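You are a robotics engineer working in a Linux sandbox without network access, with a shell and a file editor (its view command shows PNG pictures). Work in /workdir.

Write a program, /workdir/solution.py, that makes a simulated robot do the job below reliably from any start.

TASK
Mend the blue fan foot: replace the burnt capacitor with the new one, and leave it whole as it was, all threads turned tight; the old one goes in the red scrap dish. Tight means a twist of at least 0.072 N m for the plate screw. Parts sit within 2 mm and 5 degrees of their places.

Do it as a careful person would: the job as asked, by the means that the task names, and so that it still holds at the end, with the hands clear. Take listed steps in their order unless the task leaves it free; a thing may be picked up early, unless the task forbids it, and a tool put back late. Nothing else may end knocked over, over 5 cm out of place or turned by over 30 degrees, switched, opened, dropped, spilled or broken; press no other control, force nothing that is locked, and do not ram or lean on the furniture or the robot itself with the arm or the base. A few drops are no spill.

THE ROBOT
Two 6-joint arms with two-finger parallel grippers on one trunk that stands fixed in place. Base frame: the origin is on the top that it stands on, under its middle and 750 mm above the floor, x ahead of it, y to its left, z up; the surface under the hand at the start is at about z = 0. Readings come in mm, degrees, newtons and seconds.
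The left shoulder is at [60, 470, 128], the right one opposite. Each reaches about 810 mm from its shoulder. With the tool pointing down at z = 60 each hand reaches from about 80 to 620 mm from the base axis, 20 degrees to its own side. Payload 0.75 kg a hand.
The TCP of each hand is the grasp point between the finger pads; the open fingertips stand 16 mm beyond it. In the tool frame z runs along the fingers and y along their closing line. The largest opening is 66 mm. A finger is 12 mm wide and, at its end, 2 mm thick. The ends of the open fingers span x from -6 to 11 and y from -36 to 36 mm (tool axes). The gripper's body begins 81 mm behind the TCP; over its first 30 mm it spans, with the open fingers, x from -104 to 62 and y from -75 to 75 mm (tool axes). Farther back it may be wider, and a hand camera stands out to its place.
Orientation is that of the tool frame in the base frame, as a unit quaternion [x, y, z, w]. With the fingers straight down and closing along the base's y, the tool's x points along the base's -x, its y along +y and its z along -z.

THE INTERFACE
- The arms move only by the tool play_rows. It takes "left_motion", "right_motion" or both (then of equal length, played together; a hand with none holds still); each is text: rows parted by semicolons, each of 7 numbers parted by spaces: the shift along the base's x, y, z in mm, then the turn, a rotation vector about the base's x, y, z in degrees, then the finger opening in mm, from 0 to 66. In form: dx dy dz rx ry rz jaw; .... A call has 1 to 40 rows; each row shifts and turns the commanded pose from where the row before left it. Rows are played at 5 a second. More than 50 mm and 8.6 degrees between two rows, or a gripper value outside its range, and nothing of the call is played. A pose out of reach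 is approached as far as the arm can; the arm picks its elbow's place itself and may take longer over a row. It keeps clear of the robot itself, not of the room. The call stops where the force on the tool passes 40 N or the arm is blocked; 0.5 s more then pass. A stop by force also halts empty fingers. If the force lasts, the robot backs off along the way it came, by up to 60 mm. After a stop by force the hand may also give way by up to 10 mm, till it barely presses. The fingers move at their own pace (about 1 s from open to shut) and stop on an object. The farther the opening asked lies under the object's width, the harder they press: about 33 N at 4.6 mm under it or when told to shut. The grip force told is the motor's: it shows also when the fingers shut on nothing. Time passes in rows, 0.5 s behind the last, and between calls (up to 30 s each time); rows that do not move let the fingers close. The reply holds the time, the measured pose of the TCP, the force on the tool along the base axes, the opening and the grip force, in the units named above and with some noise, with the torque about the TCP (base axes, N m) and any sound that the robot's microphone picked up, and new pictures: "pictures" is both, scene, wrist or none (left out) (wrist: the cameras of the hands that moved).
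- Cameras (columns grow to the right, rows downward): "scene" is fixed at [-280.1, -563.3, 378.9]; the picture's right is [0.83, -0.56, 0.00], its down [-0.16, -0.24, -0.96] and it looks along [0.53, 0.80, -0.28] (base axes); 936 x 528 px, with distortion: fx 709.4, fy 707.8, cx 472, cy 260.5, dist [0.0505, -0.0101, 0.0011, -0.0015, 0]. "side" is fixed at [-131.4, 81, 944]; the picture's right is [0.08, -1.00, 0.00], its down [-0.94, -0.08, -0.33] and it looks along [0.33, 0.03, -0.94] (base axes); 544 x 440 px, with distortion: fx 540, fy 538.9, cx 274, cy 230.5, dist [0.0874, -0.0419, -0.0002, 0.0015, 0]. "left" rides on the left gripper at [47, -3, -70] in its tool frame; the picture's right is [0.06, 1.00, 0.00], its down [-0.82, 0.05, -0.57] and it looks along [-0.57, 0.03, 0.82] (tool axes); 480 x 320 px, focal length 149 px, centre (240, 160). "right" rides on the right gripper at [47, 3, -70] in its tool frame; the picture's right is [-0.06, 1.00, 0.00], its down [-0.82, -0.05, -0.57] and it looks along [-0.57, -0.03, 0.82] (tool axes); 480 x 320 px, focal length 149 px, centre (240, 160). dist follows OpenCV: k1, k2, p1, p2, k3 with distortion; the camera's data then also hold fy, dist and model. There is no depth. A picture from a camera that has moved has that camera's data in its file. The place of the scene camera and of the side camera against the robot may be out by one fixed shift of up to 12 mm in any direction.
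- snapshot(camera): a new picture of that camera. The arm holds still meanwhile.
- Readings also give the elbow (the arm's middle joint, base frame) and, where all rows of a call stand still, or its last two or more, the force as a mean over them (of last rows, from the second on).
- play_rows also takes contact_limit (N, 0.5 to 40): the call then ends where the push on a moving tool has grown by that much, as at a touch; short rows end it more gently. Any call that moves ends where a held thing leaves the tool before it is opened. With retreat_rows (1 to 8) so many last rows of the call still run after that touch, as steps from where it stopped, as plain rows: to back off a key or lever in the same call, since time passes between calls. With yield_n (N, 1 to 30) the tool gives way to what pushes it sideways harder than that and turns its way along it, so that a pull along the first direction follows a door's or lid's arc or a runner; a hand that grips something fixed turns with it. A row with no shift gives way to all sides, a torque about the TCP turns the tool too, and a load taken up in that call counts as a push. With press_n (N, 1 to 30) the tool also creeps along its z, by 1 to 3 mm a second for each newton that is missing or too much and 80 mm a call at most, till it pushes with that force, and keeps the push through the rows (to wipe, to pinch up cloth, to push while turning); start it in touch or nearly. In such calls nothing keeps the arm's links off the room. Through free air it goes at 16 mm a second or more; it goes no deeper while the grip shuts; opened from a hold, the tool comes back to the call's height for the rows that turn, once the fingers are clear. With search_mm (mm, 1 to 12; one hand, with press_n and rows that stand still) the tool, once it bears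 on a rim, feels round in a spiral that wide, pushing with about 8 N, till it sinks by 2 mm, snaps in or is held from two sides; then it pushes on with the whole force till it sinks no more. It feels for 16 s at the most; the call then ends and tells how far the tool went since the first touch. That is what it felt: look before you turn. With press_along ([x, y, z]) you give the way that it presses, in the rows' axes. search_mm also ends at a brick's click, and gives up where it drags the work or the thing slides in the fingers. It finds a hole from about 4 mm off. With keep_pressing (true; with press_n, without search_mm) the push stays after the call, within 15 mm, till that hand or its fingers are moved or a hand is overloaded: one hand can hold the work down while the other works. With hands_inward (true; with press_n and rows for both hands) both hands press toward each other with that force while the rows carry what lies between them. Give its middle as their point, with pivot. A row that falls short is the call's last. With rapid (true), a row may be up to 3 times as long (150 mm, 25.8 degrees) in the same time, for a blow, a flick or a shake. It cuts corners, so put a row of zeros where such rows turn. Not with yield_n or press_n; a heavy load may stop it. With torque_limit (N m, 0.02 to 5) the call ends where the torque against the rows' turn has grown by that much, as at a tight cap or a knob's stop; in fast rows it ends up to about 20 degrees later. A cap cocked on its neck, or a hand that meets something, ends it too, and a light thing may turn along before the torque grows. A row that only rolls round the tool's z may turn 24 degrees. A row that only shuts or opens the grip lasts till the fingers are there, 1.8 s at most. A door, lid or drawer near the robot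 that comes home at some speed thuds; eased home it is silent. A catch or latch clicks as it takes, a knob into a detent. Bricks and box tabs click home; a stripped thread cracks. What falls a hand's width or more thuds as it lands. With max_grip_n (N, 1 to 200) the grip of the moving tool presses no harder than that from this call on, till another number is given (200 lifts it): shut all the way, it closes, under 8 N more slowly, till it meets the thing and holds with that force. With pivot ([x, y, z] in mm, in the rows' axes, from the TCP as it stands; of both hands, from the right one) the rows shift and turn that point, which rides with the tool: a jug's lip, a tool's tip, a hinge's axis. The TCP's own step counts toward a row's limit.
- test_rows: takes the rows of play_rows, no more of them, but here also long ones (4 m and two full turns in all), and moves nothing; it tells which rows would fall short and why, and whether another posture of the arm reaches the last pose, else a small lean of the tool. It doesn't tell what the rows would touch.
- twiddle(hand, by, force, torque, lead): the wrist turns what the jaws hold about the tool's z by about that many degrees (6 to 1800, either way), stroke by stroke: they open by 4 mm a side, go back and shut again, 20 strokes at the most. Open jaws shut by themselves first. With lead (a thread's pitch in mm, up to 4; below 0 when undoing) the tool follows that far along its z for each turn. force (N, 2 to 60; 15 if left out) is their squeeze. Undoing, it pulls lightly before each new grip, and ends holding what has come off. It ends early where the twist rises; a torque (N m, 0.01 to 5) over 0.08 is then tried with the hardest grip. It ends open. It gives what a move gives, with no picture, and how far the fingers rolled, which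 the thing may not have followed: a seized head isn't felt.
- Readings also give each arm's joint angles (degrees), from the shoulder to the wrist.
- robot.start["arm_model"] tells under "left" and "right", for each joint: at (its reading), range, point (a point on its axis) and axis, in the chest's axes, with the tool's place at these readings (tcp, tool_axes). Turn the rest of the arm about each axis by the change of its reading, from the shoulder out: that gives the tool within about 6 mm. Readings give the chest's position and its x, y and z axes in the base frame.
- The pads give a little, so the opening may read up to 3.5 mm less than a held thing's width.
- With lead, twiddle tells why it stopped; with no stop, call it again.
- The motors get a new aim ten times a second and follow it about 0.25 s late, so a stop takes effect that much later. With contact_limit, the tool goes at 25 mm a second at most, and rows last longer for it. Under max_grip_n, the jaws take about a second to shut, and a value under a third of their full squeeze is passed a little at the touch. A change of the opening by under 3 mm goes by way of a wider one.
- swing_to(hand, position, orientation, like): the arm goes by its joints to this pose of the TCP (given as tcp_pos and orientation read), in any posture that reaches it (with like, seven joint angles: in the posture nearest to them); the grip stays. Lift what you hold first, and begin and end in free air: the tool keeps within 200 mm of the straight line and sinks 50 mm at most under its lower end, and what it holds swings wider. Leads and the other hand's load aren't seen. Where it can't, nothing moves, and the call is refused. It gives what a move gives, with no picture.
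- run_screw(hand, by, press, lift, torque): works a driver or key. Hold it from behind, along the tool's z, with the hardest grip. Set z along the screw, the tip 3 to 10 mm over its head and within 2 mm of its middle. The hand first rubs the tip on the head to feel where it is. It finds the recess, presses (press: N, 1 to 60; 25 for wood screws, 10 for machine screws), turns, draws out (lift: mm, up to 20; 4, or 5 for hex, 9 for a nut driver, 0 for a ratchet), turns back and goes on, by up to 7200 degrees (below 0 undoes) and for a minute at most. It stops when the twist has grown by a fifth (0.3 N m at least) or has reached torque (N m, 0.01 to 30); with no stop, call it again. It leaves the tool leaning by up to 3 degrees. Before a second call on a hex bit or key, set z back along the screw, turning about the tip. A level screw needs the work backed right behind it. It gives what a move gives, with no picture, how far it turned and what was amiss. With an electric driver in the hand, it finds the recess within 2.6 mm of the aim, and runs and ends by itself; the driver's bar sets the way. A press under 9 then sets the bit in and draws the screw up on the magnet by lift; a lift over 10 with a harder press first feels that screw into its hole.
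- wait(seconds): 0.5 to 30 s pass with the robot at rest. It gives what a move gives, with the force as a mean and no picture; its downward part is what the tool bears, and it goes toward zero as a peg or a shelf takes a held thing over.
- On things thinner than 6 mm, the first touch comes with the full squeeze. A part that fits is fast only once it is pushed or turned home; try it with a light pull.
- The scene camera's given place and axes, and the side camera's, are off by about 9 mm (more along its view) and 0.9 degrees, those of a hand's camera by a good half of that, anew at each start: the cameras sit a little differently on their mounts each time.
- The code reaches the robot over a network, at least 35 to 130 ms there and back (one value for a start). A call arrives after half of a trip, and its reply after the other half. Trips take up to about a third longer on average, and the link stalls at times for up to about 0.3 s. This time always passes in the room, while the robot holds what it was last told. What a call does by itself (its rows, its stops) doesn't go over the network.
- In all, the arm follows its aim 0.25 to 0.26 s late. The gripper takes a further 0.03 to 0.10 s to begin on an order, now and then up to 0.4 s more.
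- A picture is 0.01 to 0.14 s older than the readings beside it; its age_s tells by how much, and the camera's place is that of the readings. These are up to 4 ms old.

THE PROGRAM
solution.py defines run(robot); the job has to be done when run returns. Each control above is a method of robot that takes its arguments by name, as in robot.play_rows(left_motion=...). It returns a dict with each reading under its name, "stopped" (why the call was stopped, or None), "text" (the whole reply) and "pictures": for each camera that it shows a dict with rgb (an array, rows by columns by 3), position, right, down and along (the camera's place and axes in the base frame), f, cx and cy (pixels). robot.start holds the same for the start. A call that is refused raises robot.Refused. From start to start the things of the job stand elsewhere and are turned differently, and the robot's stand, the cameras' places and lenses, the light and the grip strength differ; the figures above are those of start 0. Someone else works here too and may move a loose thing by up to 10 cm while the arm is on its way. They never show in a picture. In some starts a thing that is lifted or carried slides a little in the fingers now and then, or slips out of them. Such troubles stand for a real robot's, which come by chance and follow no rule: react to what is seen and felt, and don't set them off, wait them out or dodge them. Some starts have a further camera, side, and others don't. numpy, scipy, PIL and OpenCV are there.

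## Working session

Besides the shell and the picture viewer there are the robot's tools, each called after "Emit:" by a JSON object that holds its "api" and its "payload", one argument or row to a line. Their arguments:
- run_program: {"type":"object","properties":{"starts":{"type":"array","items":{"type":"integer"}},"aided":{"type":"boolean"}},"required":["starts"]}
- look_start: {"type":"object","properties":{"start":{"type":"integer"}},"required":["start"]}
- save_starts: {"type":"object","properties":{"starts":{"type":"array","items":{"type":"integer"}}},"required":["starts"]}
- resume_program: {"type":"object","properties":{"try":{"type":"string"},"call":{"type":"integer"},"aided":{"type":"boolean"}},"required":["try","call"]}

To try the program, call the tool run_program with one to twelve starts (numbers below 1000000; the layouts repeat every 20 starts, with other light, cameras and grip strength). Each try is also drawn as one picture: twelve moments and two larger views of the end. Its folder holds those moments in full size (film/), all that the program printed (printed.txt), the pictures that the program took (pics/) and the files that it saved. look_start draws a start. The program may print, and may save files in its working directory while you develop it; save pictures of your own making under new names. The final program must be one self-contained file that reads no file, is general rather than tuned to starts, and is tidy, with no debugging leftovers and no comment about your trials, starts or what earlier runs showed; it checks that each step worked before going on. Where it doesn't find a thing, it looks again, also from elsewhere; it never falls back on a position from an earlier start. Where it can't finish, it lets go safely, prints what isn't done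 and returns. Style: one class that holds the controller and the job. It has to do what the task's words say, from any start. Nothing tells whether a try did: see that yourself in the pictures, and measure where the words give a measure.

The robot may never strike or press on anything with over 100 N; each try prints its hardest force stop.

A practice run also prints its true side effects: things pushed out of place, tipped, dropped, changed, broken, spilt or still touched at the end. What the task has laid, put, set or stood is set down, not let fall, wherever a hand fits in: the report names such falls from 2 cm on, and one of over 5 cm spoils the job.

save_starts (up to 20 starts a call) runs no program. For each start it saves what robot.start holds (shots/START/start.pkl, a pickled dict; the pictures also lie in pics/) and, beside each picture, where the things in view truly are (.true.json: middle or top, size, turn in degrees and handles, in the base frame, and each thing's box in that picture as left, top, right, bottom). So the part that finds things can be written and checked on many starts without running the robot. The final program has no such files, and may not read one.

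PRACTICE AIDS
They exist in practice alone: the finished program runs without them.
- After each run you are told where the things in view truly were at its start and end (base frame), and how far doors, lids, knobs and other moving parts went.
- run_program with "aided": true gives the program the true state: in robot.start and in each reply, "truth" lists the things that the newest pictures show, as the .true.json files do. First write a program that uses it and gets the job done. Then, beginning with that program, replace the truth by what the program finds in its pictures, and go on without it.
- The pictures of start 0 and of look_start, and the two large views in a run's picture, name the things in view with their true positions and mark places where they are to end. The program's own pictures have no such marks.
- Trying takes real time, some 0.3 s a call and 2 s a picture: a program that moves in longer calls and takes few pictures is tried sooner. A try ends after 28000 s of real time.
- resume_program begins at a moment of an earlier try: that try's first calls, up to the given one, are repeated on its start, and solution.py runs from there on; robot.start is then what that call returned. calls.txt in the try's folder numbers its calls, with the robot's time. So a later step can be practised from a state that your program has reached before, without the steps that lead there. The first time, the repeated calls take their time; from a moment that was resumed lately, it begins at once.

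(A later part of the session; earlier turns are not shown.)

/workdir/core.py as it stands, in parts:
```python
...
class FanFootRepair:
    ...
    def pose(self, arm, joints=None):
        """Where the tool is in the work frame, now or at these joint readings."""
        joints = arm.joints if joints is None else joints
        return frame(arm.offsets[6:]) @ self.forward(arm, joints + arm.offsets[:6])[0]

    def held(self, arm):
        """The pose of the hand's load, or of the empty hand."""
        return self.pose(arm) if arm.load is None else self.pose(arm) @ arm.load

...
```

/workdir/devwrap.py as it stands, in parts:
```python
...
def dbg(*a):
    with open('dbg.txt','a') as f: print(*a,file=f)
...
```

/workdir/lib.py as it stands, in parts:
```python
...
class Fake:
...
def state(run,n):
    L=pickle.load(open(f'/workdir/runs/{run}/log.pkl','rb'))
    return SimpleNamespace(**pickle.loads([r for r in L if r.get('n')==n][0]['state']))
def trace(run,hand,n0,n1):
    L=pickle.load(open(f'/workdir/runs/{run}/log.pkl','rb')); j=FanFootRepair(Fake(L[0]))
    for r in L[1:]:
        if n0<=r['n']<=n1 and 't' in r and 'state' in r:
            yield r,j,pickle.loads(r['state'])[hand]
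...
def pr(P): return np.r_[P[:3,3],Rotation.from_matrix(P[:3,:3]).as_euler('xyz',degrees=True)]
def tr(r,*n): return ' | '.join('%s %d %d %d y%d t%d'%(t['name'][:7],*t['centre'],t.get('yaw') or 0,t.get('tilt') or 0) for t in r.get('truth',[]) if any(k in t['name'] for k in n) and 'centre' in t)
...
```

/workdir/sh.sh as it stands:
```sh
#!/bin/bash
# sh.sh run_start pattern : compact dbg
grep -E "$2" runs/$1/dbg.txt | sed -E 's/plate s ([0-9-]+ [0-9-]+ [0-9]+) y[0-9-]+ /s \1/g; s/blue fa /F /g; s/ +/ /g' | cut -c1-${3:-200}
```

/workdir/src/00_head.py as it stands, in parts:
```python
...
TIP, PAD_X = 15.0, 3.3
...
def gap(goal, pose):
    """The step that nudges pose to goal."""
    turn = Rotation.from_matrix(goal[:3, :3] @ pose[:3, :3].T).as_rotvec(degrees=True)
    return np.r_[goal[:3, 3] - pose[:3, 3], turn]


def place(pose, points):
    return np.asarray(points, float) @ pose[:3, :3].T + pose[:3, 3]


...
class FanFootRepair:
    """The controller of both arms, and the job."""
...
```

Emit:
{"api": "run_program", "payload": {
  "starts": [340,341,343,344,345,352,354,355,356,357,358,359],
  "aided": true
}}

```text
start 340: the program ran to its end; ended at 1298 s after 582 calls; force stops 0; side effects: none; picture: runs/039_start340/film.png
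truly, at the start (base frame, mm): bottom plate middle [185.0, 30.0, 55.0], turned -90.0 degrees; new capacitor middle [141.0, -163.0, 21.0], turned 171.0 degrees; plate screw middle [130.0, 85.0, 47.0], turned -90.0 degrees; plate screw middle [240.0, 85.0, 47.0], turned -90.0 degrees; plate screw middle [130.0, -25.0, 47.0], turned -90.0 degrees; plate screw middle [240.0, -25.0, 47.0], turned -90.0 degrees; red scrap dish top [255.0, 215.0, 12.0], turned -90.0 degrees; blue work shorts middle [390.0, -455.0, 29.0], its own corners (two of the hem, then the upper outer ends) [[356.0, -501.0, 2.0], [452.0, -490.0, 1.0], [458.0, -496.0, 35.0], [391.0, -542.0, 1.0]], the middle of its top edge [479.0, -444.0, 55.0], 24% lying open; red scrap dish middle [255.0, 215.0, 17.0], turned -90.0 degrees; cross screwdriver middle [255.0, -175.0, 112.0], turned 173.0 degrees; fan foot leaflet middle [462.0, 77.0, 133.0], turned -86.0 degrees; blue fan foot middle [185.0, 30.0, 30.0], turned -90.0 degrees; repair tray middle [185.0, 30.0, 42.0], turned -90.0 degrees
truly, at the end (base frame, mm): bottom plate middle [184.0, 31.0, 54.0], turned -91.0 degrees; new capacitor middle [184.0, 32.0, 32.0], turned 89.0 degrees; plate screw middle [130.0, 88.0, 47.0], turned 0.0 degrees; plate screw middle [240.0, 86.0, 47.0], turned -26.0 degrees; plate screw middle [128.0, -22.0, 47.0], turned -17.0 degrees; plate screw middle [238.0, -24.0, 47.0], turned -6.0 degrees; burnt capacitor middle [253.0, 215.0, 25.0], turned -90.0 degrees; red scrap dish top [256.0, 217.0, 12.0], turned -91.0 degrees; cross screwdriver middle [251.0, -174.0, 112.0], turned -165.0 degrees; red scrap dish middle [256.0, 217.0, 17.0], turned -91.0 degrees; blue work shorts middle [390.0, -455.0, 29.0], its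 own corners (two of the hem, then the upper outer ends) [[356.0, -501.0, 2.0], [452.0, -490.0, 1.0], [458.0, -496.0, 35.0], [391.0, -542.0, 1.0]], the middle of its top edge [479.0, -444.0, 55.0], 24% lying open; blue fan foot middle [184.0, 32.0, 30.0], turned -91.0 degrees; repair tray middle [184.0, 31.0, 42.0], turned -91.0 degrees; fan foot leaflet middle [462.0, 77.0, 133.0], turned -86.0 degrees
The fan foot is mended.

start 341: the program ran to its end; ended at 1371 s after 608 calls; force stops 0; side effects: none; picture: runs/039_start341/film.png
truly, at the start (base frame, mm): bottom plate middle [185.0, 30.0, 55.0], turned -90.0 degrees; new capacitor middle [323.0, -64.0, 13.0], turned 53.0 degrees; plate screw middle [130.0, 85.0, 47.0], turned -90.0 degrees; plate screw middle [240.0, 85.0, 47.0], turned -90.0 degrees; plate screw middle [130.0, -25.0, 47.0], turned -90.0 degrees; plate screw middle [240.0, -25.0, 47.0], turned -90.0 degrees; red scrap dish top [240.0, 176.0, 12.0], turned 151.0 degrees; cross screwdriver middle [255.0, -175.0, 112.0], turned 173.0 degrees; blue fan foot middle [185.0, 30.0, 30.0], turned -90.0 degrees; repair tray middle [185.0, 30.0, 42.0], turned -90.0 degrees; fan foot leaflet middle [472.0, 103.0, 133.0], turned -89.0 degrees; red scrap dish middle [240.0, 176.0, 17.0], turned 151.0 degrees
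truly, at the end (base frame, mm): bottom plate middle [184.0, 27.0, 54.0], turned -90.0 degrees; new capacitor middle [183.0, 28.0, 32.0], turned 90.0 degrees; plate screw middle [128.0, 83.0, 47.0], turned -104.0 degrees; plate screw middle [238.0, 83.0, 47.0], turned -84.0 degrees; plate screw middle [128.0, -27.0, 47.0], turned -49.0 degrees; plate screw middle [238.0, -27.0, 47.0], turned -38.0 degrees; burnt capacitor middle [237.0, 170.0, 25.0], turned -91.0 degrees; red scrap dish top [239.0, 175.0, 12.0], turned 151.0 degrees; cross screwdriver middle [255.0, -176.0, 112.0], turned -167.0 degrees; red scrap dish middle [239.0, 175.0, 17.0], turned 151.0 degrees; blue work shorts middle [391.0, -455.0, 29.0], its own corners (two of the hem, then the upper outer ends) [[356.0, -501.0, 2.0], [453.0, -490.0, 1.0], [458.0, -496.0, 35.0], [391.0, -542.0, 1.0]], the middle of its top edge [479.0, -444.0, 55.0], 24% lying open; blue fan foot middle [183.0, 28.0, 30.0], turned -90.0 degrees; fan foot leaflet middle [472.0, 103.0, 133.0], turned -89.0 degrees; repair tray middle [183.0, 27.0, 42.0], turned -90.0 degrees
The fan foot is mended.

start 343: the program ran to its end; ended at 1326 s after 598 calls; force stops 0; side effects: none; picture: runs/039_start343/film.png
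truly, at the start (base frame, mm): bottom plate middle [185.0, 30.0, 55.0], turned -90.0 degrees; new capacitor middle [340.0, -65.0, 13.0], turned 160.0 degrees; plate screw middle [130.0, 85.0, 47.0], turned -90.0 degrees; plate screw middle [240.0, 85.0, 47.0], turned -90.0 degrees; plate screw middle [130.0, -25.0, 47.0], turned -90.0 degrees; plate screw middle [240.0, -25.0, 47.0], turned -90.0 degrees; red scrap dish top [137.0, 180.0, 12.0], turned 98.0 degrees; cross screwdriver middle [255.0, -175.0, 112.0], turned 173.0 degrees; blue fan foot middle [185.0, 30.0, 30.0], turned -90.0 degrees; repair tray middle [185.0, 30.0, 42.0], turned -90.0 degrees; fan foot leaflet middle [466.0, 115.0, 133.0], turned -90.0 degrees; red scrap dish middle [137.0, 180.0, 17.0], turned 98.0 degrees
truly, at the end (base frame, mm): bottom plate middle [185.0, 26.0, 54.0], turned -89.0 degrees; new capacitor middle [184.0, 26.0, 32.0], turned 91.0 degrees; plate screw middle [128.0, 80.0, 47.0], turned -11.0 degrees; plate screw middle [238.0, 82.0, 47.0], turned -15.0 degrees; plate screw middle [130.0, -30.0, 47.0], turned -10.0 degrees; plate screw middle [240.0, -28.0, 47.0], turned -45.0 degrees; burnt capacitor middle [135.0, 170.0, 25.0], turned -88.0 degrees; red scrap dish top [134.0, 176.0, 12.0], turned 100.0 degrees; cross screwdriver middle [258.0, -176.0, 112.0], turned 178.0 degrees; red scrap dish middle [134.0, 176.0, 17.0], turned 100.0 degrees; blue work shorts middle [390.0, -455.0, 29.0], its own corners (two of the hem, then the upper outer ends) [[356.0, -501.0, 2.0], [452.0, -490.0, 1.0], [458.0, -496.0, 35.0], [391.0, -542.0, 1.0]], the middle of its top edge [479.0, -444.0, 55.0], 24% lying open; fan foot leaflet middle [466.0, 115.0, 133.0], turned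 -90.0 degrees; blue fan foot middle [184.0, 26.0, 30.0], turned -89.0 degrees; repair tray middle [184.0, 25.0, 42.0], turned -89.0 degrees
The fan foot is mended.

start 344: the program ran to its end; ended at 1362 s after 614 calls; force stops 0; side effects: none; picture: runs/039_start344/film.png
truly, at the start (base frame, mm): bottom plate middle [185.0, 30.0, 55.0], turned -90.0 degrees; new capacitor middle [141.0, -118.0, 21.0], turned -107.0 degrees; plate screw middle [130.0, 85.0, 47.0], turned -90.0 degrees; plate screw middle [240.0, 85.0, 47.0], turned -90.0 degrees; plate screw middle [130.0, -25.0, 47.0], turned -90.0 degrees; plate screw middle [240.0, -25.0, 47.0], turned -90.0 degrees; red scrap dish top [255.0, 215.0, 12.0], turned -90.0 degrees; blue work shorts middle [390.0, -455.0, 29.0], its own corners (two of the hem, then the upper outer ends) [[356.0, -501.0, 2.0], [452.0, -490.0, 1.0], [458.0, -496.0, 35.0], [391.0, -542.0, 1.0]], the middle of its top edge [479.0, -444.0, 55.0], 24% lying open; red scrap dish middle [255.0, 215.0, 17.0], turned -90.0 degrees; cross screwdriver middle [257.0, -175.0, 112.0], turned 176.0 degrees; fan foot leaflet middle [440.0, 93.0, 133.0], turned -94.0 degrees
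truly, at the end (base frame, mm): bottom plate middle [187.0, 27.0, 54.0], turned -91.0 degrees; new capacitor middle [188.0, 28.0, 32.0], turned -91.0 degrees; plate screw middle [133.0, 83.0, 47.0], turned 4.0 degrees; plate screw middle [243.0, 83.0, 47.0], turned -10.0 degrees; plate screw middle [133.0, -27.0, 47.0], turned -46.0 degrees; plate screw middle [243.0, -27.0, 47.0], turned -57.0 degrees; burnt capacitor middle [262.0, 213.0, 25.0], turned -91.0 degrees; red scrap dish top [259.0, 215.0, 12.0], turned -90.0 degrees; cross screwdriver middle [258.0, -177.0, 112.0], turned -165.0 degrees; red scrap dish middle [259.0, 215.0, 17.0], turned -90.0 degrees; blue work shorts middle [390.0, -455.0, 29.0], its own corners (two of the hem, then the upper outer ends) [[356.0, -501.0, 2.0], [452.0, -490.0, 1.0], [458.0, -496.0, 35.0], [391.0, -542.0, 1.0]], the middle of its top edge [479.0, -444.0, 55.0], 24% lying open; fan foot leaflet middle [440.0, 93.0, 133.0], turned -94.0 degrees; blue fan foot middle [188.0, 28.0, 30.0], turned -90.0 degrees; repair tray middle [188.0, 27.0, 42.0], turned -90.0 degrees
The fan foot is mended.

start 345: the program ran to its end; ended at 1350 s after 587 calls; force stops 0; side effects: none; picture: runs/039_start345/film.png
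truly, at the start (base frame, mm): bottom plate middle [185.0, 30.0, 55.0], turned -90.0 degrees; new capacitor middle [320.0, -15.0, 13.0], turned -86.0 degrees; plate screw middle [130.0, 85.0, 47.0], turned -90.0 degrees; plate screw middle [240.0, 85.0, 47.0], turned -90.0 degrees; plate screw middle [130.0, -25.0, 47.0], turned -90.0 degrees; plate screw middle [240.0, -25.0, 47.0], turned -90.0 degrees; red scrap dish top [255.0, 215.0, 12.0], turned -90.0 degrees; cross screwdriver middle [257.0, -175.0, 112.0], turned 176.0 degrees; blue fan foot middle [185.0, 30.0, 30.0], turned -90.0 degrees; repair tray middle [185.0, 30.0, 42.0], turned -90.0 degrees; red scrap dish middle [255.0, 215.0, 17.0], turned -90.0 degrees; fan foot leaflet middle [459.0, 144.0, 133.0], turned -86.0 degrees
truly, at the end (base frame, mm): bottom plate middle [183.0, 34.0, 54.0], turned -90.0 degrees; new capacitor middle [183.0, 35.0, 32.0], turned -89.0 degrees; plate screw middle [128.0, 89.0, 47.0], turned -2.0 degrees; plate screw middle [238.0, 90.0, 47.0], turned -20.0 degrees; plate screw middle [129.0, -21.0, 47.0], turned -82.0 degrees; plate screw middle [239.0, -20.0, 47.0], turned -53.0 degrees; burnt capacitor middle [243.0, 218.0, 25.0], turned -89.0 degrees; red scrap dish top [251.0, 221.0, 12.0], turned -90.0 degrees; cross screwdriver middle [257.0, -168.0, 112.0], turned -166.0 degrees; red scrap dish middle [251.0, 221.0, 17.0], turned -90.0 degrees; blue work shorts middle [390.0, -455.0, 29.0], its own corners (two of the hem, then the upper outer ends) [[356.0, -501.0, 2.0], [452.0, -490.0, 1.0], [458.0, -496.0, 35.0], [391.0, -542.0, 1.0]], the middle of its top edge [479.0, -444.0, 55.0], 24% lying open; fan foot leaflet middle [459.0, 144.0, 133.0],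 turned -86.0 degrees; blue fan foot middle [183.0, 35.0, 30.0], turned -89.0 degrees; repair tray middle [183.0, 34.0, 42.0], turned -89.0 degrees
The fan foot is mended.

start 352: the program ran to its end; ended at 1418 s after 634 calls; force stops 0; side effects: none; picture: runs/039_start352/film.png
truly, at the start (base frame, mm): bottom plate middle [185.0, 30.0, 55.0], turned -90.0 degrees; new capacitor middle [184.0, 173.0, 21.0], turned 88.0 degrees; plate screw middle [130.0, 85.0, 47.0], turned -90.0 degrees; plate screw middle [240.0, 85.0, 47.0], turned -90.0 degrees; plate screw middle [130.0, -25.0, 47.0], turned -90.0 degrees; plate screw middle [240.0, -25.0, 47.0], turned -90.0 degrees; red scrap dish top [255.0, 215.0, 12.0], turned -90.0 degrees; blue work shorts middle [390.0, -455.0, 29.0], its own corners (two of the hem, then the upper outer ends) [[356.0, -501.0, 2.0], [452.0, -490.0, 1.0], [458.0, -496.0, 35.0], [391.0, -542.0, 1.0]], the middle of its top edge [479.0, -444.0, 55.0], 24% lying open; red scrap dish middle [255.0, 215.0, 17.0], turned -90.0 degrees; fan foot leaflet middle [478.0, 93.0, 133.0], turned -98.0 degrees; cross screwdriver middle [257.0, -175.0, 112.0], turned 176.0 degrees; blue fan foot middle [185.0, 30.0, 30.0], turned -90.0 degrees; repair tray middle [185.0, 30.0, 42.0], turned -90.0 degrees
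truly, at the end (base frame, mm): bottom plate middle [187.0, 34.0, 54.0], turned -90.0 degrees; new capacitor middle [187.0, 35.0, 32.0], turned 89.0 degrees; plate screw middle [132.0, 90.0, 47.0], turned -23.0 degrees; plate screw middle [242.0, 89.0, 47.0], turned -30.0 degrees; plate screw middle [131.0, -20.0, 47.0], turned -46.0 degrees; plate screw middle [241.0, -21.0, 47.0], turned -29.0 degrees; burnt capacitor middle [262.0, 217.0, 25.0], turned -92.0 degrees; red scrap dish top [259.0, 221.0, 12.0], turned -91.0 degrees; cross screwdriver middle [256.0, -171.0, 112.0], turned -166.0 degrees; red scrap dish middle [259.0, 221.0, 17.0], turned -91.0 degrees; blue work shorts middle [390.0, -455.0, 29.0], its own corners (two of the hem, then the upper outer ends) [[356.0, -501.0, 2.0], [452.0, -490.0, 1.0], [458.0, -496.0, 35.0], [391.0, -542.0, 1.0]], the middle of its top edge [479.0, -444.0, 55.0], 24% lying open; blue fan foot middle [187.0, 35.0, 30.0], turned -90.0 degrees; repair tray middle [187.0, 34.0, 42.0], turned -91.0 degrees; fan foot leaflet middle [478.0, 93.0, 133.0], turned -98.0 degrees
Trouble with fitting the new capacitor: the new capacitor doesn't snap into its socket.
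The fan foot is mended.

start 354: the program ran to its end; ended at 1329 s after 590 calls; force stops 0; side effects: none; picture: runs/039_start354/film.png
truly, at the start (base frame, mm): bottom plate middle [185.0, 80.0, 55.0], turned -90.0 degrees; new capacitor middle [334.0, 88.0, 13.0], turned -44.0 degrees; plate screw middle [130.0, 135.0, 47.0], turned -90.0 degrees; plate screw middle [240.0, 135.0, 47.0], turned -90.0 degrees; plate screw middle [130.0, 25.0, 47.0], turned -90.0 degrees; plate screw middle [240.0, 25.0, 47.0], turned -90.0 degrees; red scrap dish top [255.0, 265.0, 12.0], turned -90.0 degrees; blue work shorts middle [390.0, -405.0, 29.0], its own corners (two of the hem, then the upper outer ends) [[356.0, -451.0, 2.0], [452.0, -440.0, 1.0], [458.0, -446.0, 35.0], [391.0, -492.0, 1.0]], the middle of its top edge [479.0, -394.0, 55.0], 24% lying open; red scrap dish middle [255.0, 265.0, 17.0], turned -90.0 degrees; cross screwdriver middle [257.0, -125.0, 112.0], turned 176.0 degrees; fan foot leaflet middle [477.0, 118.0, 133.0], turned -90.0 degrees
truly, at the end (base frame, mm): bottom plate middle [183.0, 79.0, 54.0], turned -90.0 degrees; new capacitor middle [183.0, 79.0, 32.0], turned 89.0 degrees; plate screw middle [129.0, 135.0, 47.0], turned 18.0 degrees; plate screw middle [239.0, 133.0, 47.0], turned -96.0 degrees; plate screw middle [127.0, 25.0, 47.0], turned -43.0 degrees; plate screw middle [237.0, 23.0, 47.0], turned -34.0 degrees; burnt capacitor middle [260.0, 258.0, 25.0], turned -92.0 degrees; red scrap dish top [257.0, 263.0, 12.0], turned -91.0 degrees; cross screwdriver middle [250.0, -127.0, 112.0], turned -168.0 degrees; red scrap dish middle [257.0, 263.0, 17.0], turned -91.0 degrees; blue work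 shorts middle [390.0, -405.0, 29.0], its own corners (two of the hem, then the upper outer ends) [[356.0, -451.0, 2.0], [452.0, -440.0, 1.0], [458.0, -446.0, 35.0], [391.0, -492.0, 1.0]], the middle of its top edge [479.0, -394.0, 55.0], 24% lying open; blue fan foot middle [183.0, 79.0, 30.0], turned -91.0 degrees; repair tray middle [184.0, 78.0, 42.0], turned -91.0 degrees; fan foot leaflet middle [477.0, 118.0, 133.0], turned -90.0 degrees
The fan foot is mended.

start 355: the program ran to its end; ended at 1323 s after 588 calls; force stops 0; side effects: none; picture: runs/039_start355/film.png
truly, at the start (base frame, mm): bottom plate middle [185.0, 30.0, 55.0], turned -90.0 degrees; new capacitor middle [240.0, -94.0, 21.0], turned -45.0 degrees; plate screw middle [130.0, 85.0, 47.0], turned -90.0 degrees; plate screw middle [240.0, 85.0, 47.0], turned -90.0 degrees; plate screw middle [130.0, -25.0, 47.0], turned -90.0 degrees; plate screw middle [240.0, -25.0, 47.0], turned -90.0 degrees; red scrap dish top [216.0, 181.0, 12.0], turned -53.0 degrees; cross screwdriver middle [257.0, -175.0, 112.0], turned 176.0 degrees; blue fan foot middle [185.0, 30.0, 30.0], turned -90.0 degrees; repair tray middle [185.0, 30.0, 42.0], turned -90.0 degrees; fan foot leaflet middle [457.0, 202.0, 133.0], turned -91.0 degrees; red scrap dish middle [216.0, 181.0, 17.0], turned -53.0 degrees
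truly, at the end (base frame, mm): bottom plate middle [181.0, 27.0, 54.0], turned -89.0 degrees; new capacitor middle [181.0, 28.0, 32.0], turned -89.0 degrees; plate screw middle [125.0, 82.0, 47.0], turned -17.0 degrees; plate screw middle [235.0, 84.0, 47.0], turned 27.0 degrees; plate screw middle [127.0, -28.0, 47.0], turned -33.0 degrees; plate screw middle [237.0, -26.0, 47.0], turned -27.0 degrees; burnt capacitor middle [211.0, 177.0, 25.0], turned -89.0 degrees; red scrap dish top [210.0, 181.0, 12.0], turned -53.0 degrees; cross screwdriver middle [255.0, -175.0, 112.0], turned -165.0 degrees; red scrap dish middle [210.0, 181.0, 17.0], turned -53.0 degrees; blue work shorts middle [390.0, -455.0, 29.0], its own corners (two of the hem, then the upper outer ends) [[356.0, -501.0, 2.0], [452.0, -490.0, 1.0], [458.0, -496.0, 35.0], [391.0, -542.0, 1.0]], the middle of its top edge [479.0, -444.0, 55.0], 24% lying open; fan foot leaflet middle [457.0, 202.0, 133.0], turned -91.0 degrees; blue fan foot middle [181.0, 28.0, 30.0], turned -89.0 degrees; repair tray middle [181.0, 27.0, 42.0], turned -89.0 degrees
The fan foot is mended.

start 356: the program ran to its end; ended at 512 s after 395 calls; force stops 0; side effects: none; picture: runs/039_start356/film.png
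truly, at the start (base frame, mm): bottom plate middle [185.0, 30.0, 55.0], turned -90.0 degrees; new capacitor middle [326.0, -61.0, 13.0], turned 153.0 degrees; plate screw middle [130.0, 85.0, 47.0], turned -90.0 degrees; plate screw middle [240.0, 85.0, 47.0], turned -90.0 degrees; plate screw middle [130.0, -25.0, 47.0], turned -90.0 degrees; plate screw middle [240.0, -25.0, 47.0], turned -90.0 degrees; red scrap dish top [144.0, 170.0, 12.0], turned -178.0 degrees; cross screwdriver middle [257.0, -175.0, 112.0], turned 176.0 degrees; fan foot leaflet middle [469.0, 47.0, 133.0], turned -92.0 degrees; repair tray middle [185.0, 30.0, 42.0], turned -90.0 degrees; blue fan foot middle [185.0, 30.0, 30.0], turned -90.0 degrees; red scrap dish middle [144.0, 170.0, 17.0], turned -178.0 degrees
truly, at the end (base frame, mm): bottom plate middle [186.0, -41.0, 55.0], turned -90.0 degrees; new capacitor middle [327.0, -61.0, 13.0], turned 155.0 degrees; plate screw middle [131.0, 14.0, 47.0], turned -90.0 degrees; plate screw middle [241.0, 14.0, 47.0], turned -90.0 degrees; plate screw middle [131.0, -96.0, 47.0], turned -90.0 degrees; plate screw middle [241.0, -96.0, 47.0], turned -90.0 degrees; red scrap dish top [143.0, 103.0, 12.0], turned -178.0 degrees; cross screwdriver middle [259.0, -246.0, 112.0], turned 158.0 degrees; blue work shorts middle [391.0, -455.0, 29.0], its own corners (two of the hem, then the upper outer ends) [[356.0, -501.0, 2.0], [453.0, -490.0, 1.0], [458.0, -496.0, 35.0], [391.0, -542.0, 1.0]], the middle of its top edge [479.0, -444.0, 55.0], 24% lying open; red scrap dish middle [143.0, 103.0, 17.0], turned -178.0 degrees; repair tray middle [186.0, -41.0, 42.0], turned -89.0 degrees; blue fan foot middle [186.0, -41.0, 30.0], turned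 -90.0 degrees; fan foot leaflet middle [469.0, 47.0, 133.0], turned -92.0 degrees
Trouble with undoing the screws: a screw's head can't be gripped.
Trouble with undoing the screws: a screw's head can't be gripped.
Trouble with undoing the screws: a screw's head can't be gripped.
Trouble with undoing the screws: a screw's head can't be gripped.
Trouble with undoing the screws: a screw's head can't be gripped.
Not done: undoing the screws, taking the plate off, putting the burnt capacitor in the dish, fitting the new capacitor, putting the plate back, running the screws in, tightening the screws, putting the screwdriver back, sliding the tray back

start 357: the program ran to its end; ended at 1302 s after 584 calls; force stops 0; side effects: none; picture: runs/039_start357/film.png
truly, at the start (base frame, mm): bottom plate middle [185.0, 30.0, 55.0], turned -90.0 degrees; new capacitor middle [150.0, -100.0, 21.0], turned -143.0 degrees; plate screw middle [130.0, 85.0, 47.0], turned -90.0 degrees; plate screw middle [240.0, 85.0, 47.0], turned -90.0 degrees; plate screw middle [130.0, -25.0, 47.0], turned -90.0 degrees; plate screw middle [240.0, -25.0, 47.0], turned -90.0 degrees; red scrap dish top [255.0, 215.0, 12.0], turned -90.0 degrees; fan foot leaflet middle [450.0, 13.0, 133.0], turned -87.0 degrees; cross screwdriver middle [257.0, -175.0, 112.0], turned 176.0 degrees; blue fan foot middle [185.0, 30.0, 30.0], turned -90.0 degrees; repair tray middle [185.0, 30.0, 42.0], turned -90.0 degrees; red scrap dish middle [255.0, 215.0, 17.0], turned -90.0 degrees
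truly, at the end (base frame, mm): bottom plate middle [182.0, 30.0, 54.0], turned -90.0 degrees; new capacitor middle [182.0, 31.0, 32.0], turned -90.0 degrees; plate screw middle [127.0, 86.0, 47.0], turned -15.0 degrees; plate screw middle [237.0, 86.0, 47.0], turned 16.0 degrees; plate screw middle [127.0, -24.0, 47.0], turned -64.0 degrees; plate screw middle [237.0, -24.0, 47.0], turned -18.0 degrees; burnt capacitor middle [248.0, 216.0, 25.0], turned -90.0 degrees; red scrap dish top [252.0, 218.0, 12.0], turned -90.0 degrees; cross screwdriver middle [254.0, -173.0, 112.0], turned -164.0 degrees; red scrap dish middle [252.0, 218.0, 17.0], turned -90.0 degrees; blue work shorts middle [390.0, -455.0, 29.0], its own corners (two of the hem, then the upper outer ends) [[356.0, -501.0, 2.0], [452.0, -490.0, 1.0], [458.0, -496.0, 35.0], [391.0, -542.0, 1.0]], the middle of its top edge [479.0, -444.0, 55.0], 24% lying open; blue fan foot middle [182.0, 31.0, 30.0], turned -90.0 degrees; repair tray middle [182.0, 30.0, 42.0], turned -90.0 degrees
The fan foot is mended.

start 358: the program ran to its end; ended at 1300 s after 589 calls; force stops 0; side effects: none; picture: runs/039_start358/film.png
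truly, at the start (base frame, mm): bottom plate middle [185.0, -20.0, 55.0], turned -90.0 degrees; new capacitor middle [138.0, -132.0, 21.0], turned -142.0 degrees; plate screw middle [130.0, 35.0, 47.0], turned -90.0 degrees; plate screw middle [240.0, 35.0, 47.0], turned -90.0 degrees; plate screw middle [130.0, -75.0, 47.0], turned -90.0 degrees; plate screw middle [240.0, -75.0, 47.0], turned -90.0 degrees; red scrap dish top [143.0, 126.0, 12.0], turned -99.0 degrees; cross screwdriver middle [255.0, -225.0, 112.0], turned 173.0 degrees; fan foot leaflet middle [470.0, -45.0, 133.0], turned -101.0 degrees; repair tray middle [185.0, -20.0, 42.0], turned -90.0 degrees; blue fan foot middle [185.0, -20.0, 30.0], turned -90.0 degrees; red scrap dish middle [143.0, 126.0, 17.0], turned -99.0 degrees; blue work shorts middle [391.0, -505.0, 29.0], its own corners (two of the hem, then the upper outer ends) [[356.0, -551.0, 2.0], [453.0, -540.0, 1.0], [458.0, -546.0, 35.0], [391.0, -592.0, 1.0]], the middle of its top edge [479.0, -494.0, 55.0], 24% lying open
truly, at the end (base frame, mm): bottom plate middle [181.0, -21.0, 54.0], turned -90.0 degrees; new capacitor middle [181.0, -20.0, 32.0], turned -90.0 degrees; plate screw middle [126.0, 35.0, 47.0], turned -10.0 degrees; plate screw middle [236.0, 35.0, 47.0], turned 6.0 degrees; plate screw middle [126.0, -75.0, 47.0], turned -20.0 degrees; plate screw middle [236.0, -75.0, 47.0], turned -42.0 degrees; burnt capacitor middle [143.0, 122.0, 25.0], turned -90.0 degrees; red scrap dish top [141.0, 126.0, 12.0], turned -99.0 degrees; cross screwdriver middle [252.0, -225.0, 112.0], turned -160.0 degrees; red scrap dish middle [141.0, 126.0, 17.0], turned -99.0 degrees; blue work shorts middle [391.0, -505.0,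 29.0], its own corners (two of the hem, then the upper outer ends) [[356.0, -551.0, 2.0], [453.0, -540.0, 1.0], [458.0, -546.0, 35.0], [391.0, -592.0, 1.0]], the middle of its top edge [479.0, -494.0, 55.0], 24% lying open; repair tray middle [182.0, -21.0, 42.0], turned -90.0 degrees; blue fan foot middle [181.0, -20.0, 30.0], turned -90.0 degrees; fan foot leaflet middle [470.0, -45.0, 133.0], turned -101.0 degrees
The fan foot is mended.

start 359: the program ran to its end; ended at 1306 s after 571 calls; force stops 0; side effects: none; picture: runs/039_start359/film.png
truly, at the start (base frame, mm): bottom plate middle [185.0, 30.0, 55.0], turned -90.0 degrees; new capacitor middle [200.0, 139.0, 21.0], turned -20.0 degrees; plate screw middle [130.0, 85.0, 47.0], turned -90.0 degrees; plate screw middle [240.0, 85.0, 47.0], turned -90.0 degrees; plate screw middle [130.0, -25.0, 47.0], turned -90.0 degrees; plate screw middle [240.0, -25.0, 47.0], turned -90.0 degrees; red scrap dish top [255.0, 215.0, 12.0], turned -90.0 degrees; cross screwdriver middle [257.0, -175.0, 112.0], turned 176.0 degrees; fan foot leaflet middle [471.0, -4.0, 133.0], turned -102.0 degrees; blue fan foot middle [185.0, 30.0, 30.0], turned -90.0 degrees; repair tray middle [185.0, 30.0, 42.0], turned -90.0 degrees; red scrap dish middle [255.0, 215.0, 17.0], turned -90.0 degrees
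truly, at the end (base frame, mm): bottom plate middle [184.0, 29.0, 54.0], turned -90.0 degrees; new capacitor middle [184.0, 30.0, 32.0], turned -90.0 degrees; plate screw middle [130.0, 85.0, 47.0], turned -16.0 degrees; plate screw middle [240.0, 85.0, 47.0], turned 3.0 degrees; plate screw middle [129.0, -25.0, 47.0], turned -36.0 degrees; plate screw middle [239.0, -25.0, 47.0], turned -42.0 degrees; burnt capacitor middle [255.0, 214.0, 25.0], turned -91.0 degrees; red scrap dish top [255.0, 216.0, 12.0], turned -90.0 degrees; cross screwdriver middle [254.0, -174.0, 112.0], turned -171.0 degrees; red scrap dish middle [255.0, 216.0, 17.0], turned -90.0 degrees; blue work shorts middle [390.0, -455.0, 29.0], its own corners (two of the hem, then the upper outer ends) [[356.0, -501.0, 2.0], [452.0, -490.0, 1.0], [458.0, -496.0, 35.0], [391.0, -542.0, 1.0]], the middle of its top edge [479.0, -444.0, 55.0], 24% lying open; blue fan foot middle [184.0, 30.0, 30.0], turned -90.0 degrees; repair tray middle [184.0, 29.0, 42.0], turned -90.0 degrees
The fan foot is mended.
```

```bash
cd /workdir; grep -E "look" runs/039_start356/dbg.txt | sed -n 1,24p | cut -c1-100; cat > tmp/x.py <<'E'
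from lib import *
for run,a,b in(('039_start356',74,106),):
    for r,j,arm in trace(run,'right',a,b):
        P=j.pose(arm)
        if P[2,3]<75: print(r['n'],r['t'],place(P,(PAD_X,0,TIP)),arm.force,arm.opening,tr(r,'blue fan'))
for run in sorted(glob.glob('runs/039*')):
    s=state(run[5:],76); print(run[5:],gap(s.right.mount,FanFootRepair(Fake(pickle.load(open(run+'/log.pkl','rb'))[0])).right.mount),s.right.offsets)
E
./py tmp/x.py
```

```text
#12 look left 0.95 [-0.20  0.34  0.10 -0.08 -0.11 -0.07]
#14 look left 0.93 [ 0.51 -0.55 -0.03  0.12  0.37 -0.05]
#16 look left 0.96 [-0.64 -0.14  0.54  0.04 -0.42  0.06]
#18 look left 0.94 [-0.04  0.10 -0.05  0.00 -0.14  0.01]
#20 look left 0.95 [-0.19  0.05 -0.01 -0.01 -0.10  0.03]
#42 look left 0.95 [ 0.13 -4.28  0.24 -0.01 -0.10 -0.99]
#44 look left 0.94 [-0.05 -0.09 -0.06  0.02 -0.08  0.04]
#66 look right 0.87 [ 0.31 -0.15  0.25 -0.34  0.06  0.13]
#68 look right 0.84 [-0.52  0.99  0.27  0.37  0.45 -0.19]
#70 look right 0.92 [-0.06 -1.00  0.32 -0.25 -0.47 -0.04]
#72 look right 0.89 [ 0.12 -0.41 -0.37 -0.02 -0.14  0.06]
#78 look right 0.89 [-0.09 -0.16 -0.08 -0.04 -0.17  0.01]
#93 look right 0.88 [-0.17 -0.21 -0.03  0.01 -0.08  0.01]
#106 look right 0.88 [-0.17 -0.28 -0.11 -0.00 -0.11  0.04]
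#120 look right 0.90 [-0.19 -0.16 -0.20  0.00 -0.09  0.11]
#140 look right 0.88 [-0.18 -0.20  0.08  0.02 -0.12  0.05]
#156 look right 0.89 [-0.44 -0.31 -0.09  0.02 -0.07  0.02]
#170 look right 0.89 [-0.36 -0.30  0.03 -0.02 -0.00 -0.02]
#184 look right 0.89 [ 0.30 -0.11 -0.06 -0.03 -0.05  0.04]
#203 look right 0.89 [-0.22 -0.09  0.10 -0.03 -0.01 -0.02]
#219 look right 0.87 [ 0.02 -0.25 -0.07 -0.00 -0.06  0.00]
#234 look right 0.89 [-0.30 -0.22 -0.04 -0.01 -0.06  0.16]
#248 look right 0.90 [-0.22  0.24 -0.27  0.00  0.02 -0.03]
#267 look right 0.89 [ 0.11 -0.17 -0.11  0.03 -0.03  0.04]
83 128.4 [-55.11 -54.59  59.08] [-1.00  0.70 -0.10] 25.9 blue fa 186 -43 30 y-89 t0
84 129.4 [-54.07 -55.41  56.37] [0.00 0.50 1.30] 25.9 blue fa 186 -43 30 y-89 t0
85 130.4 [-55.12 -55.29  53.27] [0.00 0.40 1.70] 25.9 blue fa 186 -43 30 y-89 t0
86 131.4 [-54.99 -54.91  51.57] [-0.10  0.20  4.80] 25.9 blue fa 186 -43 30 y-89 t0
87 132.4 [-54.99 -54.81  51.57] [-0.20 -2.50  8.20] 26.1 blue fa 186 -43 30 y-89 t0
88 133.3 [-54.99 -54.81  51.57] [-0.80 -2.40  8.00] 26.1 blue fa 186 -43 30 y-89 t0
89 134.3 [-54.97 -54.71  51.48] [ 0.20 -4.20 11.40] 26.2 blue fa 186 -43 30 y-89 t0
90 135.3 [-54.97 -54.71  51.48] [-0.80 -2.10 10.70] 26.2 blue fa 186 -43 30 y-89 t0
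98 147.2 [-53.75 -54.97  58.56] [0.00 1.00 0.70] 25.9 blue fa 186 -43 30 y-89 t0
99 148.2 [-56.05 -54.49  55.15] [ 1.30 -0.70  0.20] 25.9 blue fa 186 -43 30 y-89 t0
100 149.1 [-54.03 -54.53  52.74] [-0.10  0.60  1.40] 25.9 blue fa 186 -43 30 y-89 t0
101 150.1 [-54.20 -55.33  51.64] [ 0.90 -1.20  6.50] 25.9 blue fa 186 -43 30 y-89 t0
102 151.1 [-54.19 -55.21  51.62] [ 1.30 -2.30 12.30] 26.1 blue fa 186 -43 30 y-89 t0
103 152.1 [-54.19 -55.12  51.62] [ 0.60 -2.40 12.20] 26.1 blue fa 186 -43 30 y-89 t0
039_start340 [ 9.53  5.23 -3.67  0.57 -0.47 -0.17] [  -1.21    0.06   -0.01    1.27    1.79   -4.20 -186.72   43.90   -0.15]
039_start341 [ 0.53  4.97 -0.74  0.20  0.88  0.01] [  -1.57    0.10    0.08    0.59    1.21   -2.42 -190.88   49.45   -0.20]
039_start343 [-0.74 -5.16 -9.55  0.09  0.15 -0.01] [  -0.56    0.10    0.11   -0.46    0.35    3.13 -189.58   45.92   -0.48]
039_start344 [ 3.66 -2.45 -3.32  0.12 -0.24  0.21] [  -2.07    0.09    0.12    3.09    0.83   -1.27 -191.86   50.02   -0.34]
039_start345 [-2.32 -2.44 -1.08  0.43  0.61  0.50] [  -0.59    0.02    0.04   -0.66   -1.11    0.38 -194.28   50.18   -0.23]
039_start352 [-4.38 -2.23 10.68 -0.06 -0.38  0.26] [  -0.15    0.20    0.09   -1.49    1.46   -2.18 -185.99   48.38   -0.49]
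039_start354 [-0.87 -3.10 -0.21  0.67 -0.18 -0.15] [  -1.26   -0.00   -0.02    0.60   -1.34    3.15 -199.39   46.91   -0.06]
039_start355 [-6.33  2.91  1.96 -0.34  0.13 -0.12] [  -1.41    0.12    0.09    1.21    0.45   -1.57 -190.48   45.93   -0.33]
039_start356 [-10.31   5.01   5.24  -0.05   0.58   0.11] [  -2.26   -0.01   -0.22    3.32    0.78   -2.86 -194.16   43.46    0.57]
039_start357 [10.24  1.91 -3.03 -0.00  0.96 -0.24] [  -0.06    0.18    0.10   -2.53   -0.93    2.13 -194.49   47.44   -0.56]
039_start358 [-2.41  1.30  4.79 -0.01 -0.17 -0.18] [  -1.50    0.08    0.10    2.28   -1.70    0.59 -196.42   36.56   -0.31]
039_start359 [-3.79 -1.73  3.44 -0.14 -0.26  0.23] [  -0.70   -0.09   -0.04    0.19    0.11    0.44 -190.73   49.00    0.35]
```

```bash
cd /workdir && for d in runs/039_*; do echo "${d:14} $(./sh.sh $(basename $d) 'plan|above|peck' 100 | head -3 | tr '\n' ' ' | sed 's/new cap//g; s/ t0 peck/ peck/') n=$(grep -c peck $d/dbg.txt)"; done | cut -c1-230; ./sh.sh 039_start352 "spot|fit |load|peck|above" 150 | sed -n 3,14p; cat > tmp/x.py <<'E'
from lib import *
for run,a,b in(('039_start352',262,284),('038_start332',262,282)):
    print(run)
    for r,j,arm in trace(run,'left',a,b):
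        if arm.load is None: continue
        P=j.held(arm)
        if P[2,3]<50 and abs(P[1,3])<20: print(r['n'],pr(P),arm.force,arm.opening,tr(r,'new cap','blue fan'),r.get('heard'))
E
./py tmp/x.py
```

```text
340 plan right 15.0 [ 0.00 -0.00 0.00] above [ 0.29 -0.96 44.00]  186 -44 46 y92 t1 | F 186 -42 30 y-88 peck 16.7 [ 0.29 0.53 29.84]  186 -42 32 y91 t0 | F 186 -42 30 y-88 t0  n=1
341 plan left 15.0 [180.00 -15.00 0.00] above [-1.19 0.48 44.42]  183 -45 48 y92 t1 | F 185 -48 30 y-88 peck 12.5 [ 0.11 -1.69 28.07]  184 -46 32 y92 t1 | F 184 -47 30 y-88 t0  n=1
343 plan right 15.0 [ 0.00 -0.00 0.00] plan right 15.0 [ 0.00 -0.00 0.00] above [-0.90 -1.50 43.57]  185 -44 45 y91 t1 | F 186 -42 30 y-89 t0  n=1
344 plan right 15.0 [ 0.00 -0.00 0.00] above [ 0.45 -0.55 43.56]  188 -53 47 y-90 t0 | F 188 -51 30 y-89 peck 12.4 [-0.32 1.53 28.15]  188 -51 32 y-90 t0 | F 188 -51 30 y-89 t0  n=1
345 plan right 15.0 [180.00 -0.00 0.00] plan right 37.0 [90.00 -0.00 0.00] above [-0.12 -1.23 43.96]  186 -47 48 y-87 t1 | F 185 -45 30 y-87 t0  n=1
352 plan left 15.0 [ 0.00 -0.00 0.00] above [ 0.12 -0.88 44.98]  187 -49 45 y90 t0 | F 187 -44 30 y-89 peck 26.4 [-0.24 1.96 32.41]  187 -46 34 y90 t9 | F 187 -44 30 y-89 t0  n=2
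354 plan left 15.0 [ 0.00 -0.00 0.00] above [ 0.22 0.64 44.19]  187 -43 46 y91 t1 | F 186 -44 30 y-88 peck 14.0 [-0.17 0.13 30.45]  186 -44 32 y91 t0 | F 186 -44 30 y-89 t0  n=1
355 plan right 15.0 [ 0.00 -0.00 0.00] above [ 0.10 -0.16 44.68]  185 -46 47 y-89 t1 | F 185 -45 30 y-88 peck 16.6 [-0.09 0.66 29.36]  185 -45 32 y-89 t1 | F 185 -45 30 y-88 t0  n=1
356  n=0
357 plan right 15.0 [ 0.00 -0.00 0.00] above [-0.07 -0.26 44.78]  184 -44 48 y-89 t1 | F 185 -42 30 y-89 peck 15.3 [ 0.04 0.74 28.69]  184 -43 32 y-89 t0 | F 185 -43 30 y-89 t0  n=1
358 plan right 15.0 [ 0.00 -30.00 0.00] above [-1.17 -0.07 44.63]  184 -40 47 y-89 t1 | F 185 -37 30 y-89 peck 14.5 [ 0.28 2.22 29.64]  185 -38 32 y-89 t1 | F 185 -38 30 y-89 t0  n=1
359 plan left 37.0 [-90.00 15.00 0.00] above [ 0.04 0.43 44.00]  184 -47 47 y-89 t1 | F 185 -48 30 y-89 peck 12.5 [ 0.61 0.26 28.89]  185 -48 32 y-89 t1 | F 185 -48 30 y-89 t0  n=1
#246 spot 3.4 [ -3.50 148.00 20.50 0.00 0.00 90.00]
 fit 0.82 [ -2.83 148.10 19.82 0.00 -0.00 88.81] new cap 184 104 21 y89 t0
#248 spot 4.3 [ -4.33 146.60 20.50 0.00 0.00 90.00]
 fit 0.87 [ -3.67 147.02 19.52 -0.00 -0.00 89.75] new cap 184 104 21 y89 t0
#250 spot 4.3 [ -3.67 147.02 20.50 0.00 0.00 90.00]
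 fit 0.72 [ -4.15 148.42 18.69 -0.02 0.01 89.15] new cap 184 104 21 y89 t0
#265 load 0.52 [-3.31 0.01 0.25 -0.00 0.01 0.01]
above [ 0.12 -0.88 44.98] new cap 187 -49 45 y90 t0 | F 187 -44 30 y-89 t0
peck 26.4 [-0.24 1.96 32.41] new cap 187 -46 34 y90 t9 | F 187 -44 30 y-89 t0
#306 spot 3.8 [ -3.50 142.00 20.50 0.00 0.00 90.00]
 fit 0.77 [ -2.99 141.50 19.87 0.00 -0.00 88.44] new cap 182 98 21 y89 t0
#308 spot 4.0 [ -2.99 140.00 20.50 0.00 0.00 90.00]
039_start352
271 [-0.43 -0.07 49.89 -0.09  0.42 89.86] [-0.30 -1.80  0.30] 13.9 new cap 187 -48 50 y90 t0 | blue fa 187 -44 30 y-89 t0 None
272 [-0.34 -0.31 48.59 -0.14  0.57 89.73] [ 0.00 -0.90  0.70] 13.9 new cap 187 -48 49 y90 t0 | blue fa 187 -44 30 y-89 t0 None
273 [-0.55  0.41 45.71 -0.13  0.52 89.72] [ 0.20 -1.80  0.50] 13.9 new cap 187 -47 46 y90 t0 | blue fa 187 -44 30 y-89 t0 None
274 [ 0.12 -0.88 44.98 -0.22  0.86 89.65] [ 0.40 -0.50  1.80] 13.9 new cap 187 -49 45 y90 t0 | blue fa 187 -44 30 y-89 t0 None
275 [ 0.22 -0.68 44.69 -0.21  0.81 89.66] [-0.10 -0.50  1.60] 13.9 new cap 187 -49 45 y90 t0 | blue fa 187 -44 30 y-89 t0 None
276 [-0.29  0.85 41.50 -0.14  0.57 89.58] [ 0.50 -1.90  0.40] 13.9 new cap 187 -47 42 y90 t0 | blue fa 187 -44 30 y-89 t0 None
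277 [-0.21  1.68 38.01 -0.15  0.59 89.62] [-0.30 -1.30  1.30] 13.9 new cap 187 -46 38 y90 t0 | blue fa 187 -44 30 y-89 t0 None
278 [ 0.26  0.35 35.88 -0.27  1.07 89.64] [-0.20  0.10  6.70] 13.9 new cap 187 -48 36 y90 t0 | blue fa 187 -44 30 y-89 t0 None
279 [ 0.26 -0.18 35.64 -0.36  1.50 89.63] [-0.60 -1.10 11.80] 13.9 new cap 187 -48 36 y90 t1 | blue fa 187 -44 30 y-89 t0 None
280 [ 0.05  1.71 33.09 -0.17  0.84 89.67] [ 0.30  2.70 11.20] 13.9 new cap 187 -47 34 y90 t7 | blue fa 187 -44 30 y-89 t0 None
281 [-0.24  1.96 32.41 -0.18  0.83 89.64] [-0.30  1.60 16.80] 13.9 new cap 187 -46 34 y90 t9 | blue fa 187 -44 30 y-89 t0 None
282 [ 0.06  2.05 32.91 -0.19  0.81 89.66] [-0.90  2.70  0.40] 13.9 new cap 187 -46 34 y90 t9 | blue fa 187 -44 30 y-89 t0 None
038_start332
269 [-0.68 -0.15 49.65 -0.24  0.39 90.22] [ 0.50 -1.00  0.80] 14.1 new cap 187 -45 52 y92 t0 | blue fa 187 -43 30 y-89 t0 None
270 [ 0.10 -0.09 47.75 -0.27  0.50 90.02] [ 0.30 -0.50  1.40] 14.1 new cap 188 -45 50 y92 t0 | blue fa 187 -43 30 y-89 t0 None
271 [ 0.49 -0.15 45.04 -0.33  0.63 90.02] [-0.40 -0.60  0.80] 14.1 new cap 188 -45 47 y92 t1 | blue fa 187 -43 30 y-89 t0 None
272 [ 0.49 -0.02 44.74 -0.31  0.62 90.03] [-0.30  0.20  1.20] 14.1 new cap 188 -45 47 y92 t1 | blue fa 187 -43 30 y-89 t0 None
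273 [ 0.35  1.29 40.75 -0.26  0.45 90.04] [ 0.00 -0.90  0.80] 14.1 new cap 188 -43 43 y92 t0 | blue fa 187 -43 30 y-89 t0 None
274 [ 0.35  0.84 38.35 -0.32  0.61 90.04] [ 0.60 -0.70  1.80] 14.1 new cap 188 -44 41 y92 t1 | blue fa 187 -43 30 y-89 t0 None
275 [ 0.03  1.33 35.25 -0.16 -0.02 90.01] [-1.50  4.90 -0.40] 14.1 new cap 188 -44 38 y92 t0 | blue fa 187 -43 30 y-89 t0 None
276 [ 0.40  0.21 34.24 -0.16 -0.01 90.02] [-0.80  4.80 -0.80] 14.1 new cap 188 -45 37 y92 t0 | blue fa 187 -43 30 y-89 t0 None
277 [ 0.39 -0.77 34.14 -0.25  0.33 90.00] [ 1.80 -3.00  5.00] 14.1 new cap 188 -46 36 y92 t0 | blue fa 187 -43 30 y-89 t0 None
278 [ 0.38 -1.02 34.03 -0.26  0.46 90.03] [ 1.70 -3.00  5.50] 14.1 new cap 188 -46 36 y92 t0 | blue fa 187 -44 30 y-89 t0 None
279 [ 0.39 -1.16 34.04 -0.31  0.64 90.02] [ 1.00 -2.20  6.20] 14.1 new cap 188 -46 36 y92 t1 | blue fa 187 -44 30 y-89 t0 None
280 [ 0.28 -1.18 33.83 -0.39  1.03 90.01] [ 0.90 -3.30  7.30] 14.1 new cap 188 -46 36 y92 t1 | blue fa 187 -44 30 y-89 t0 None
281 [ 0.28 -0.28 31.74 -0.44  1.18 90.00] [ 0.00 -2.00 10.10] 14.1 new cap 188 -45 35 y91 t6 | blue fa 187 -44 30 y-89 t0 None
282 [-0.12  0.81 30.36 -0.36  0.95 90.01] [-0.10 -1.20 11.70] 14.1 new cap 187 -44 34 y91 t8 | blue fa 187 -44 30 y-89 t0 None
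```

```bash
cd /workdir && cat > tmp/x.py <<'E'
from lib import *
for run in sorted(glob.glob('runs/03[89]*')):
    L=pickle.load(open(run+'/log.pkl','rb'))
    for i,r in enumerate(L):
        if 'snap' in str(r.get('heard')):
            h='left' if 'left_motion' in r['call'][1] else 'right'
            D=[l for l in open(run+'/dbg.txt') if ' load ' in l and l[0]=='#' and int(l[1:].split()[0])<r['n']][-1]
            print(run[14:],h,' '.join('%s%d:%.0f'%('*'*(q is r),len(q['call'][1].get(h+'_motion','').split(';')),q[h+'_force'][2]) for q in L[i-4:i+3]),D.strip())
E
./py tmp/x.py
```

```text
322 right 3:2 3:-0 3:0 3:0 *3:1 3:8 5:11 #268 load 0.98 [-0.18 -0.00  0.22 -0.00  0.22  0.01]
326 left 3:1 3:0 3:0 3:0 *3:4 3:8 5:11 #265 load 0.78 [-0.26 -0.00  0.86 -0.00 -0.02  0.00]
327 right 3:0 3:1 3:-0 3:2 *3:5 3:7 5:6 #278 load 0.86 [ 0.16 -0.02  0.88  0.00 -0.08 -0.01]
328 right 3:1 3:1 3:1 3:3 *3:7 5:12 5:3 #276 load 0.99 [-0.04 -0.00  0.63 -0.00 -0.25  0.01]
329 right 3:1 3:3 3:2 3:2 *3:5 3:11 5:13 #269 load 0.87 [-0.81  0.01  0.95  0.00 -0.01 -0.00]
330 right 3:1 3:1 3:1 3:0 *3:1 3:10 5:10 #267 load 1.00 [-1.05 -0.01  0.44  0.00 -0.04 -0.00]
331 left 3:1 3:1 3:1 3:3 *3:8 5:15 5:-1 #282 load 0.81 [-0.25 -0.00  0.88 -0.00  0.04  0.00]
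332 left 2:0 2:1 3:1 3:1 *3:4 3:7 5:14 #448 load 0.47 [ 0.82  0.01 -0.28  0.00 -0.28  0.01]
333 left 3:1 3:2 3:1 3:2 *3:6 3:8 5:11 #276 load 0.82 [-0.98  0.01  0.29 -0.00 -0.07  0.00]
340 right 3:0 3:0 3:1 3:3 *3:6 3:11 5:14 #275 load 0.81 [-0.31  0.03  0.62 -0.00 -0.05  0.01]
341 left 3:1 3:4 3:4 3:1 *3:0 3:3 3:5 #271 load 0.92 [-4.80 -0.01 -0.03  0.00  0.02 -0.01]
343 right 3:2 3:0 3:0 3:3 *3:6 3:9 5:12 #279 load 0.74 [-0.90 -0.02  0.50 -0.00  0.19 -0.00]
344 right 3:2 3:3 3:1 3:0 *3:5 3:7 5:9 #272 load 0.89 [-2.16 -0.01  0.35  0.00 -0.10 -0.00]
345 right 3:1 3:0 3:3 3:3 *3:10 5:10 5:0 #274 load 0.87 [-2.41 -0.00  0.22 -0.00 -0.42  0.00]
352 left 3:0 3:0 3:1 3:2 *3:7 5:11 5:6 #324 load 0.81 [-0.73 -0.01  0.40 -0.00  0.18  0.00]
354 left 3:1 3:0 3:0 3:2 *3:3 3:6 3:8 #271 load 0.65 [-0.61 -0.01  0.61 -0.00  0.13  0.00]
355 right 3:-1 3:1 3:0 3:1 *3:5 3:11 5:13 #272 load 0.90 [-1.29  0.02  1.02  0.00 -0.12 -0.00]
357 right 3:2 3:1 3:1 3:1 *3:-0 3:9 5:12 #274 load 1.00 [-1.56  0.00  0.71  0.00  0.02 -0.00]
358 right 3:2 3:1 3:2 3:4 *3:4 3:6 3:8 #269 load 0.91 [-0.84 -0.04 -0.34 -0.00 -0.05 -0.01]
359 left 3:-0 3:0 3:1 3:1 *3:5 3:6 5:12 #266 load 0.97 [-0.87 -0.00  0.80 -0.00 -0.30  0.00]
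```

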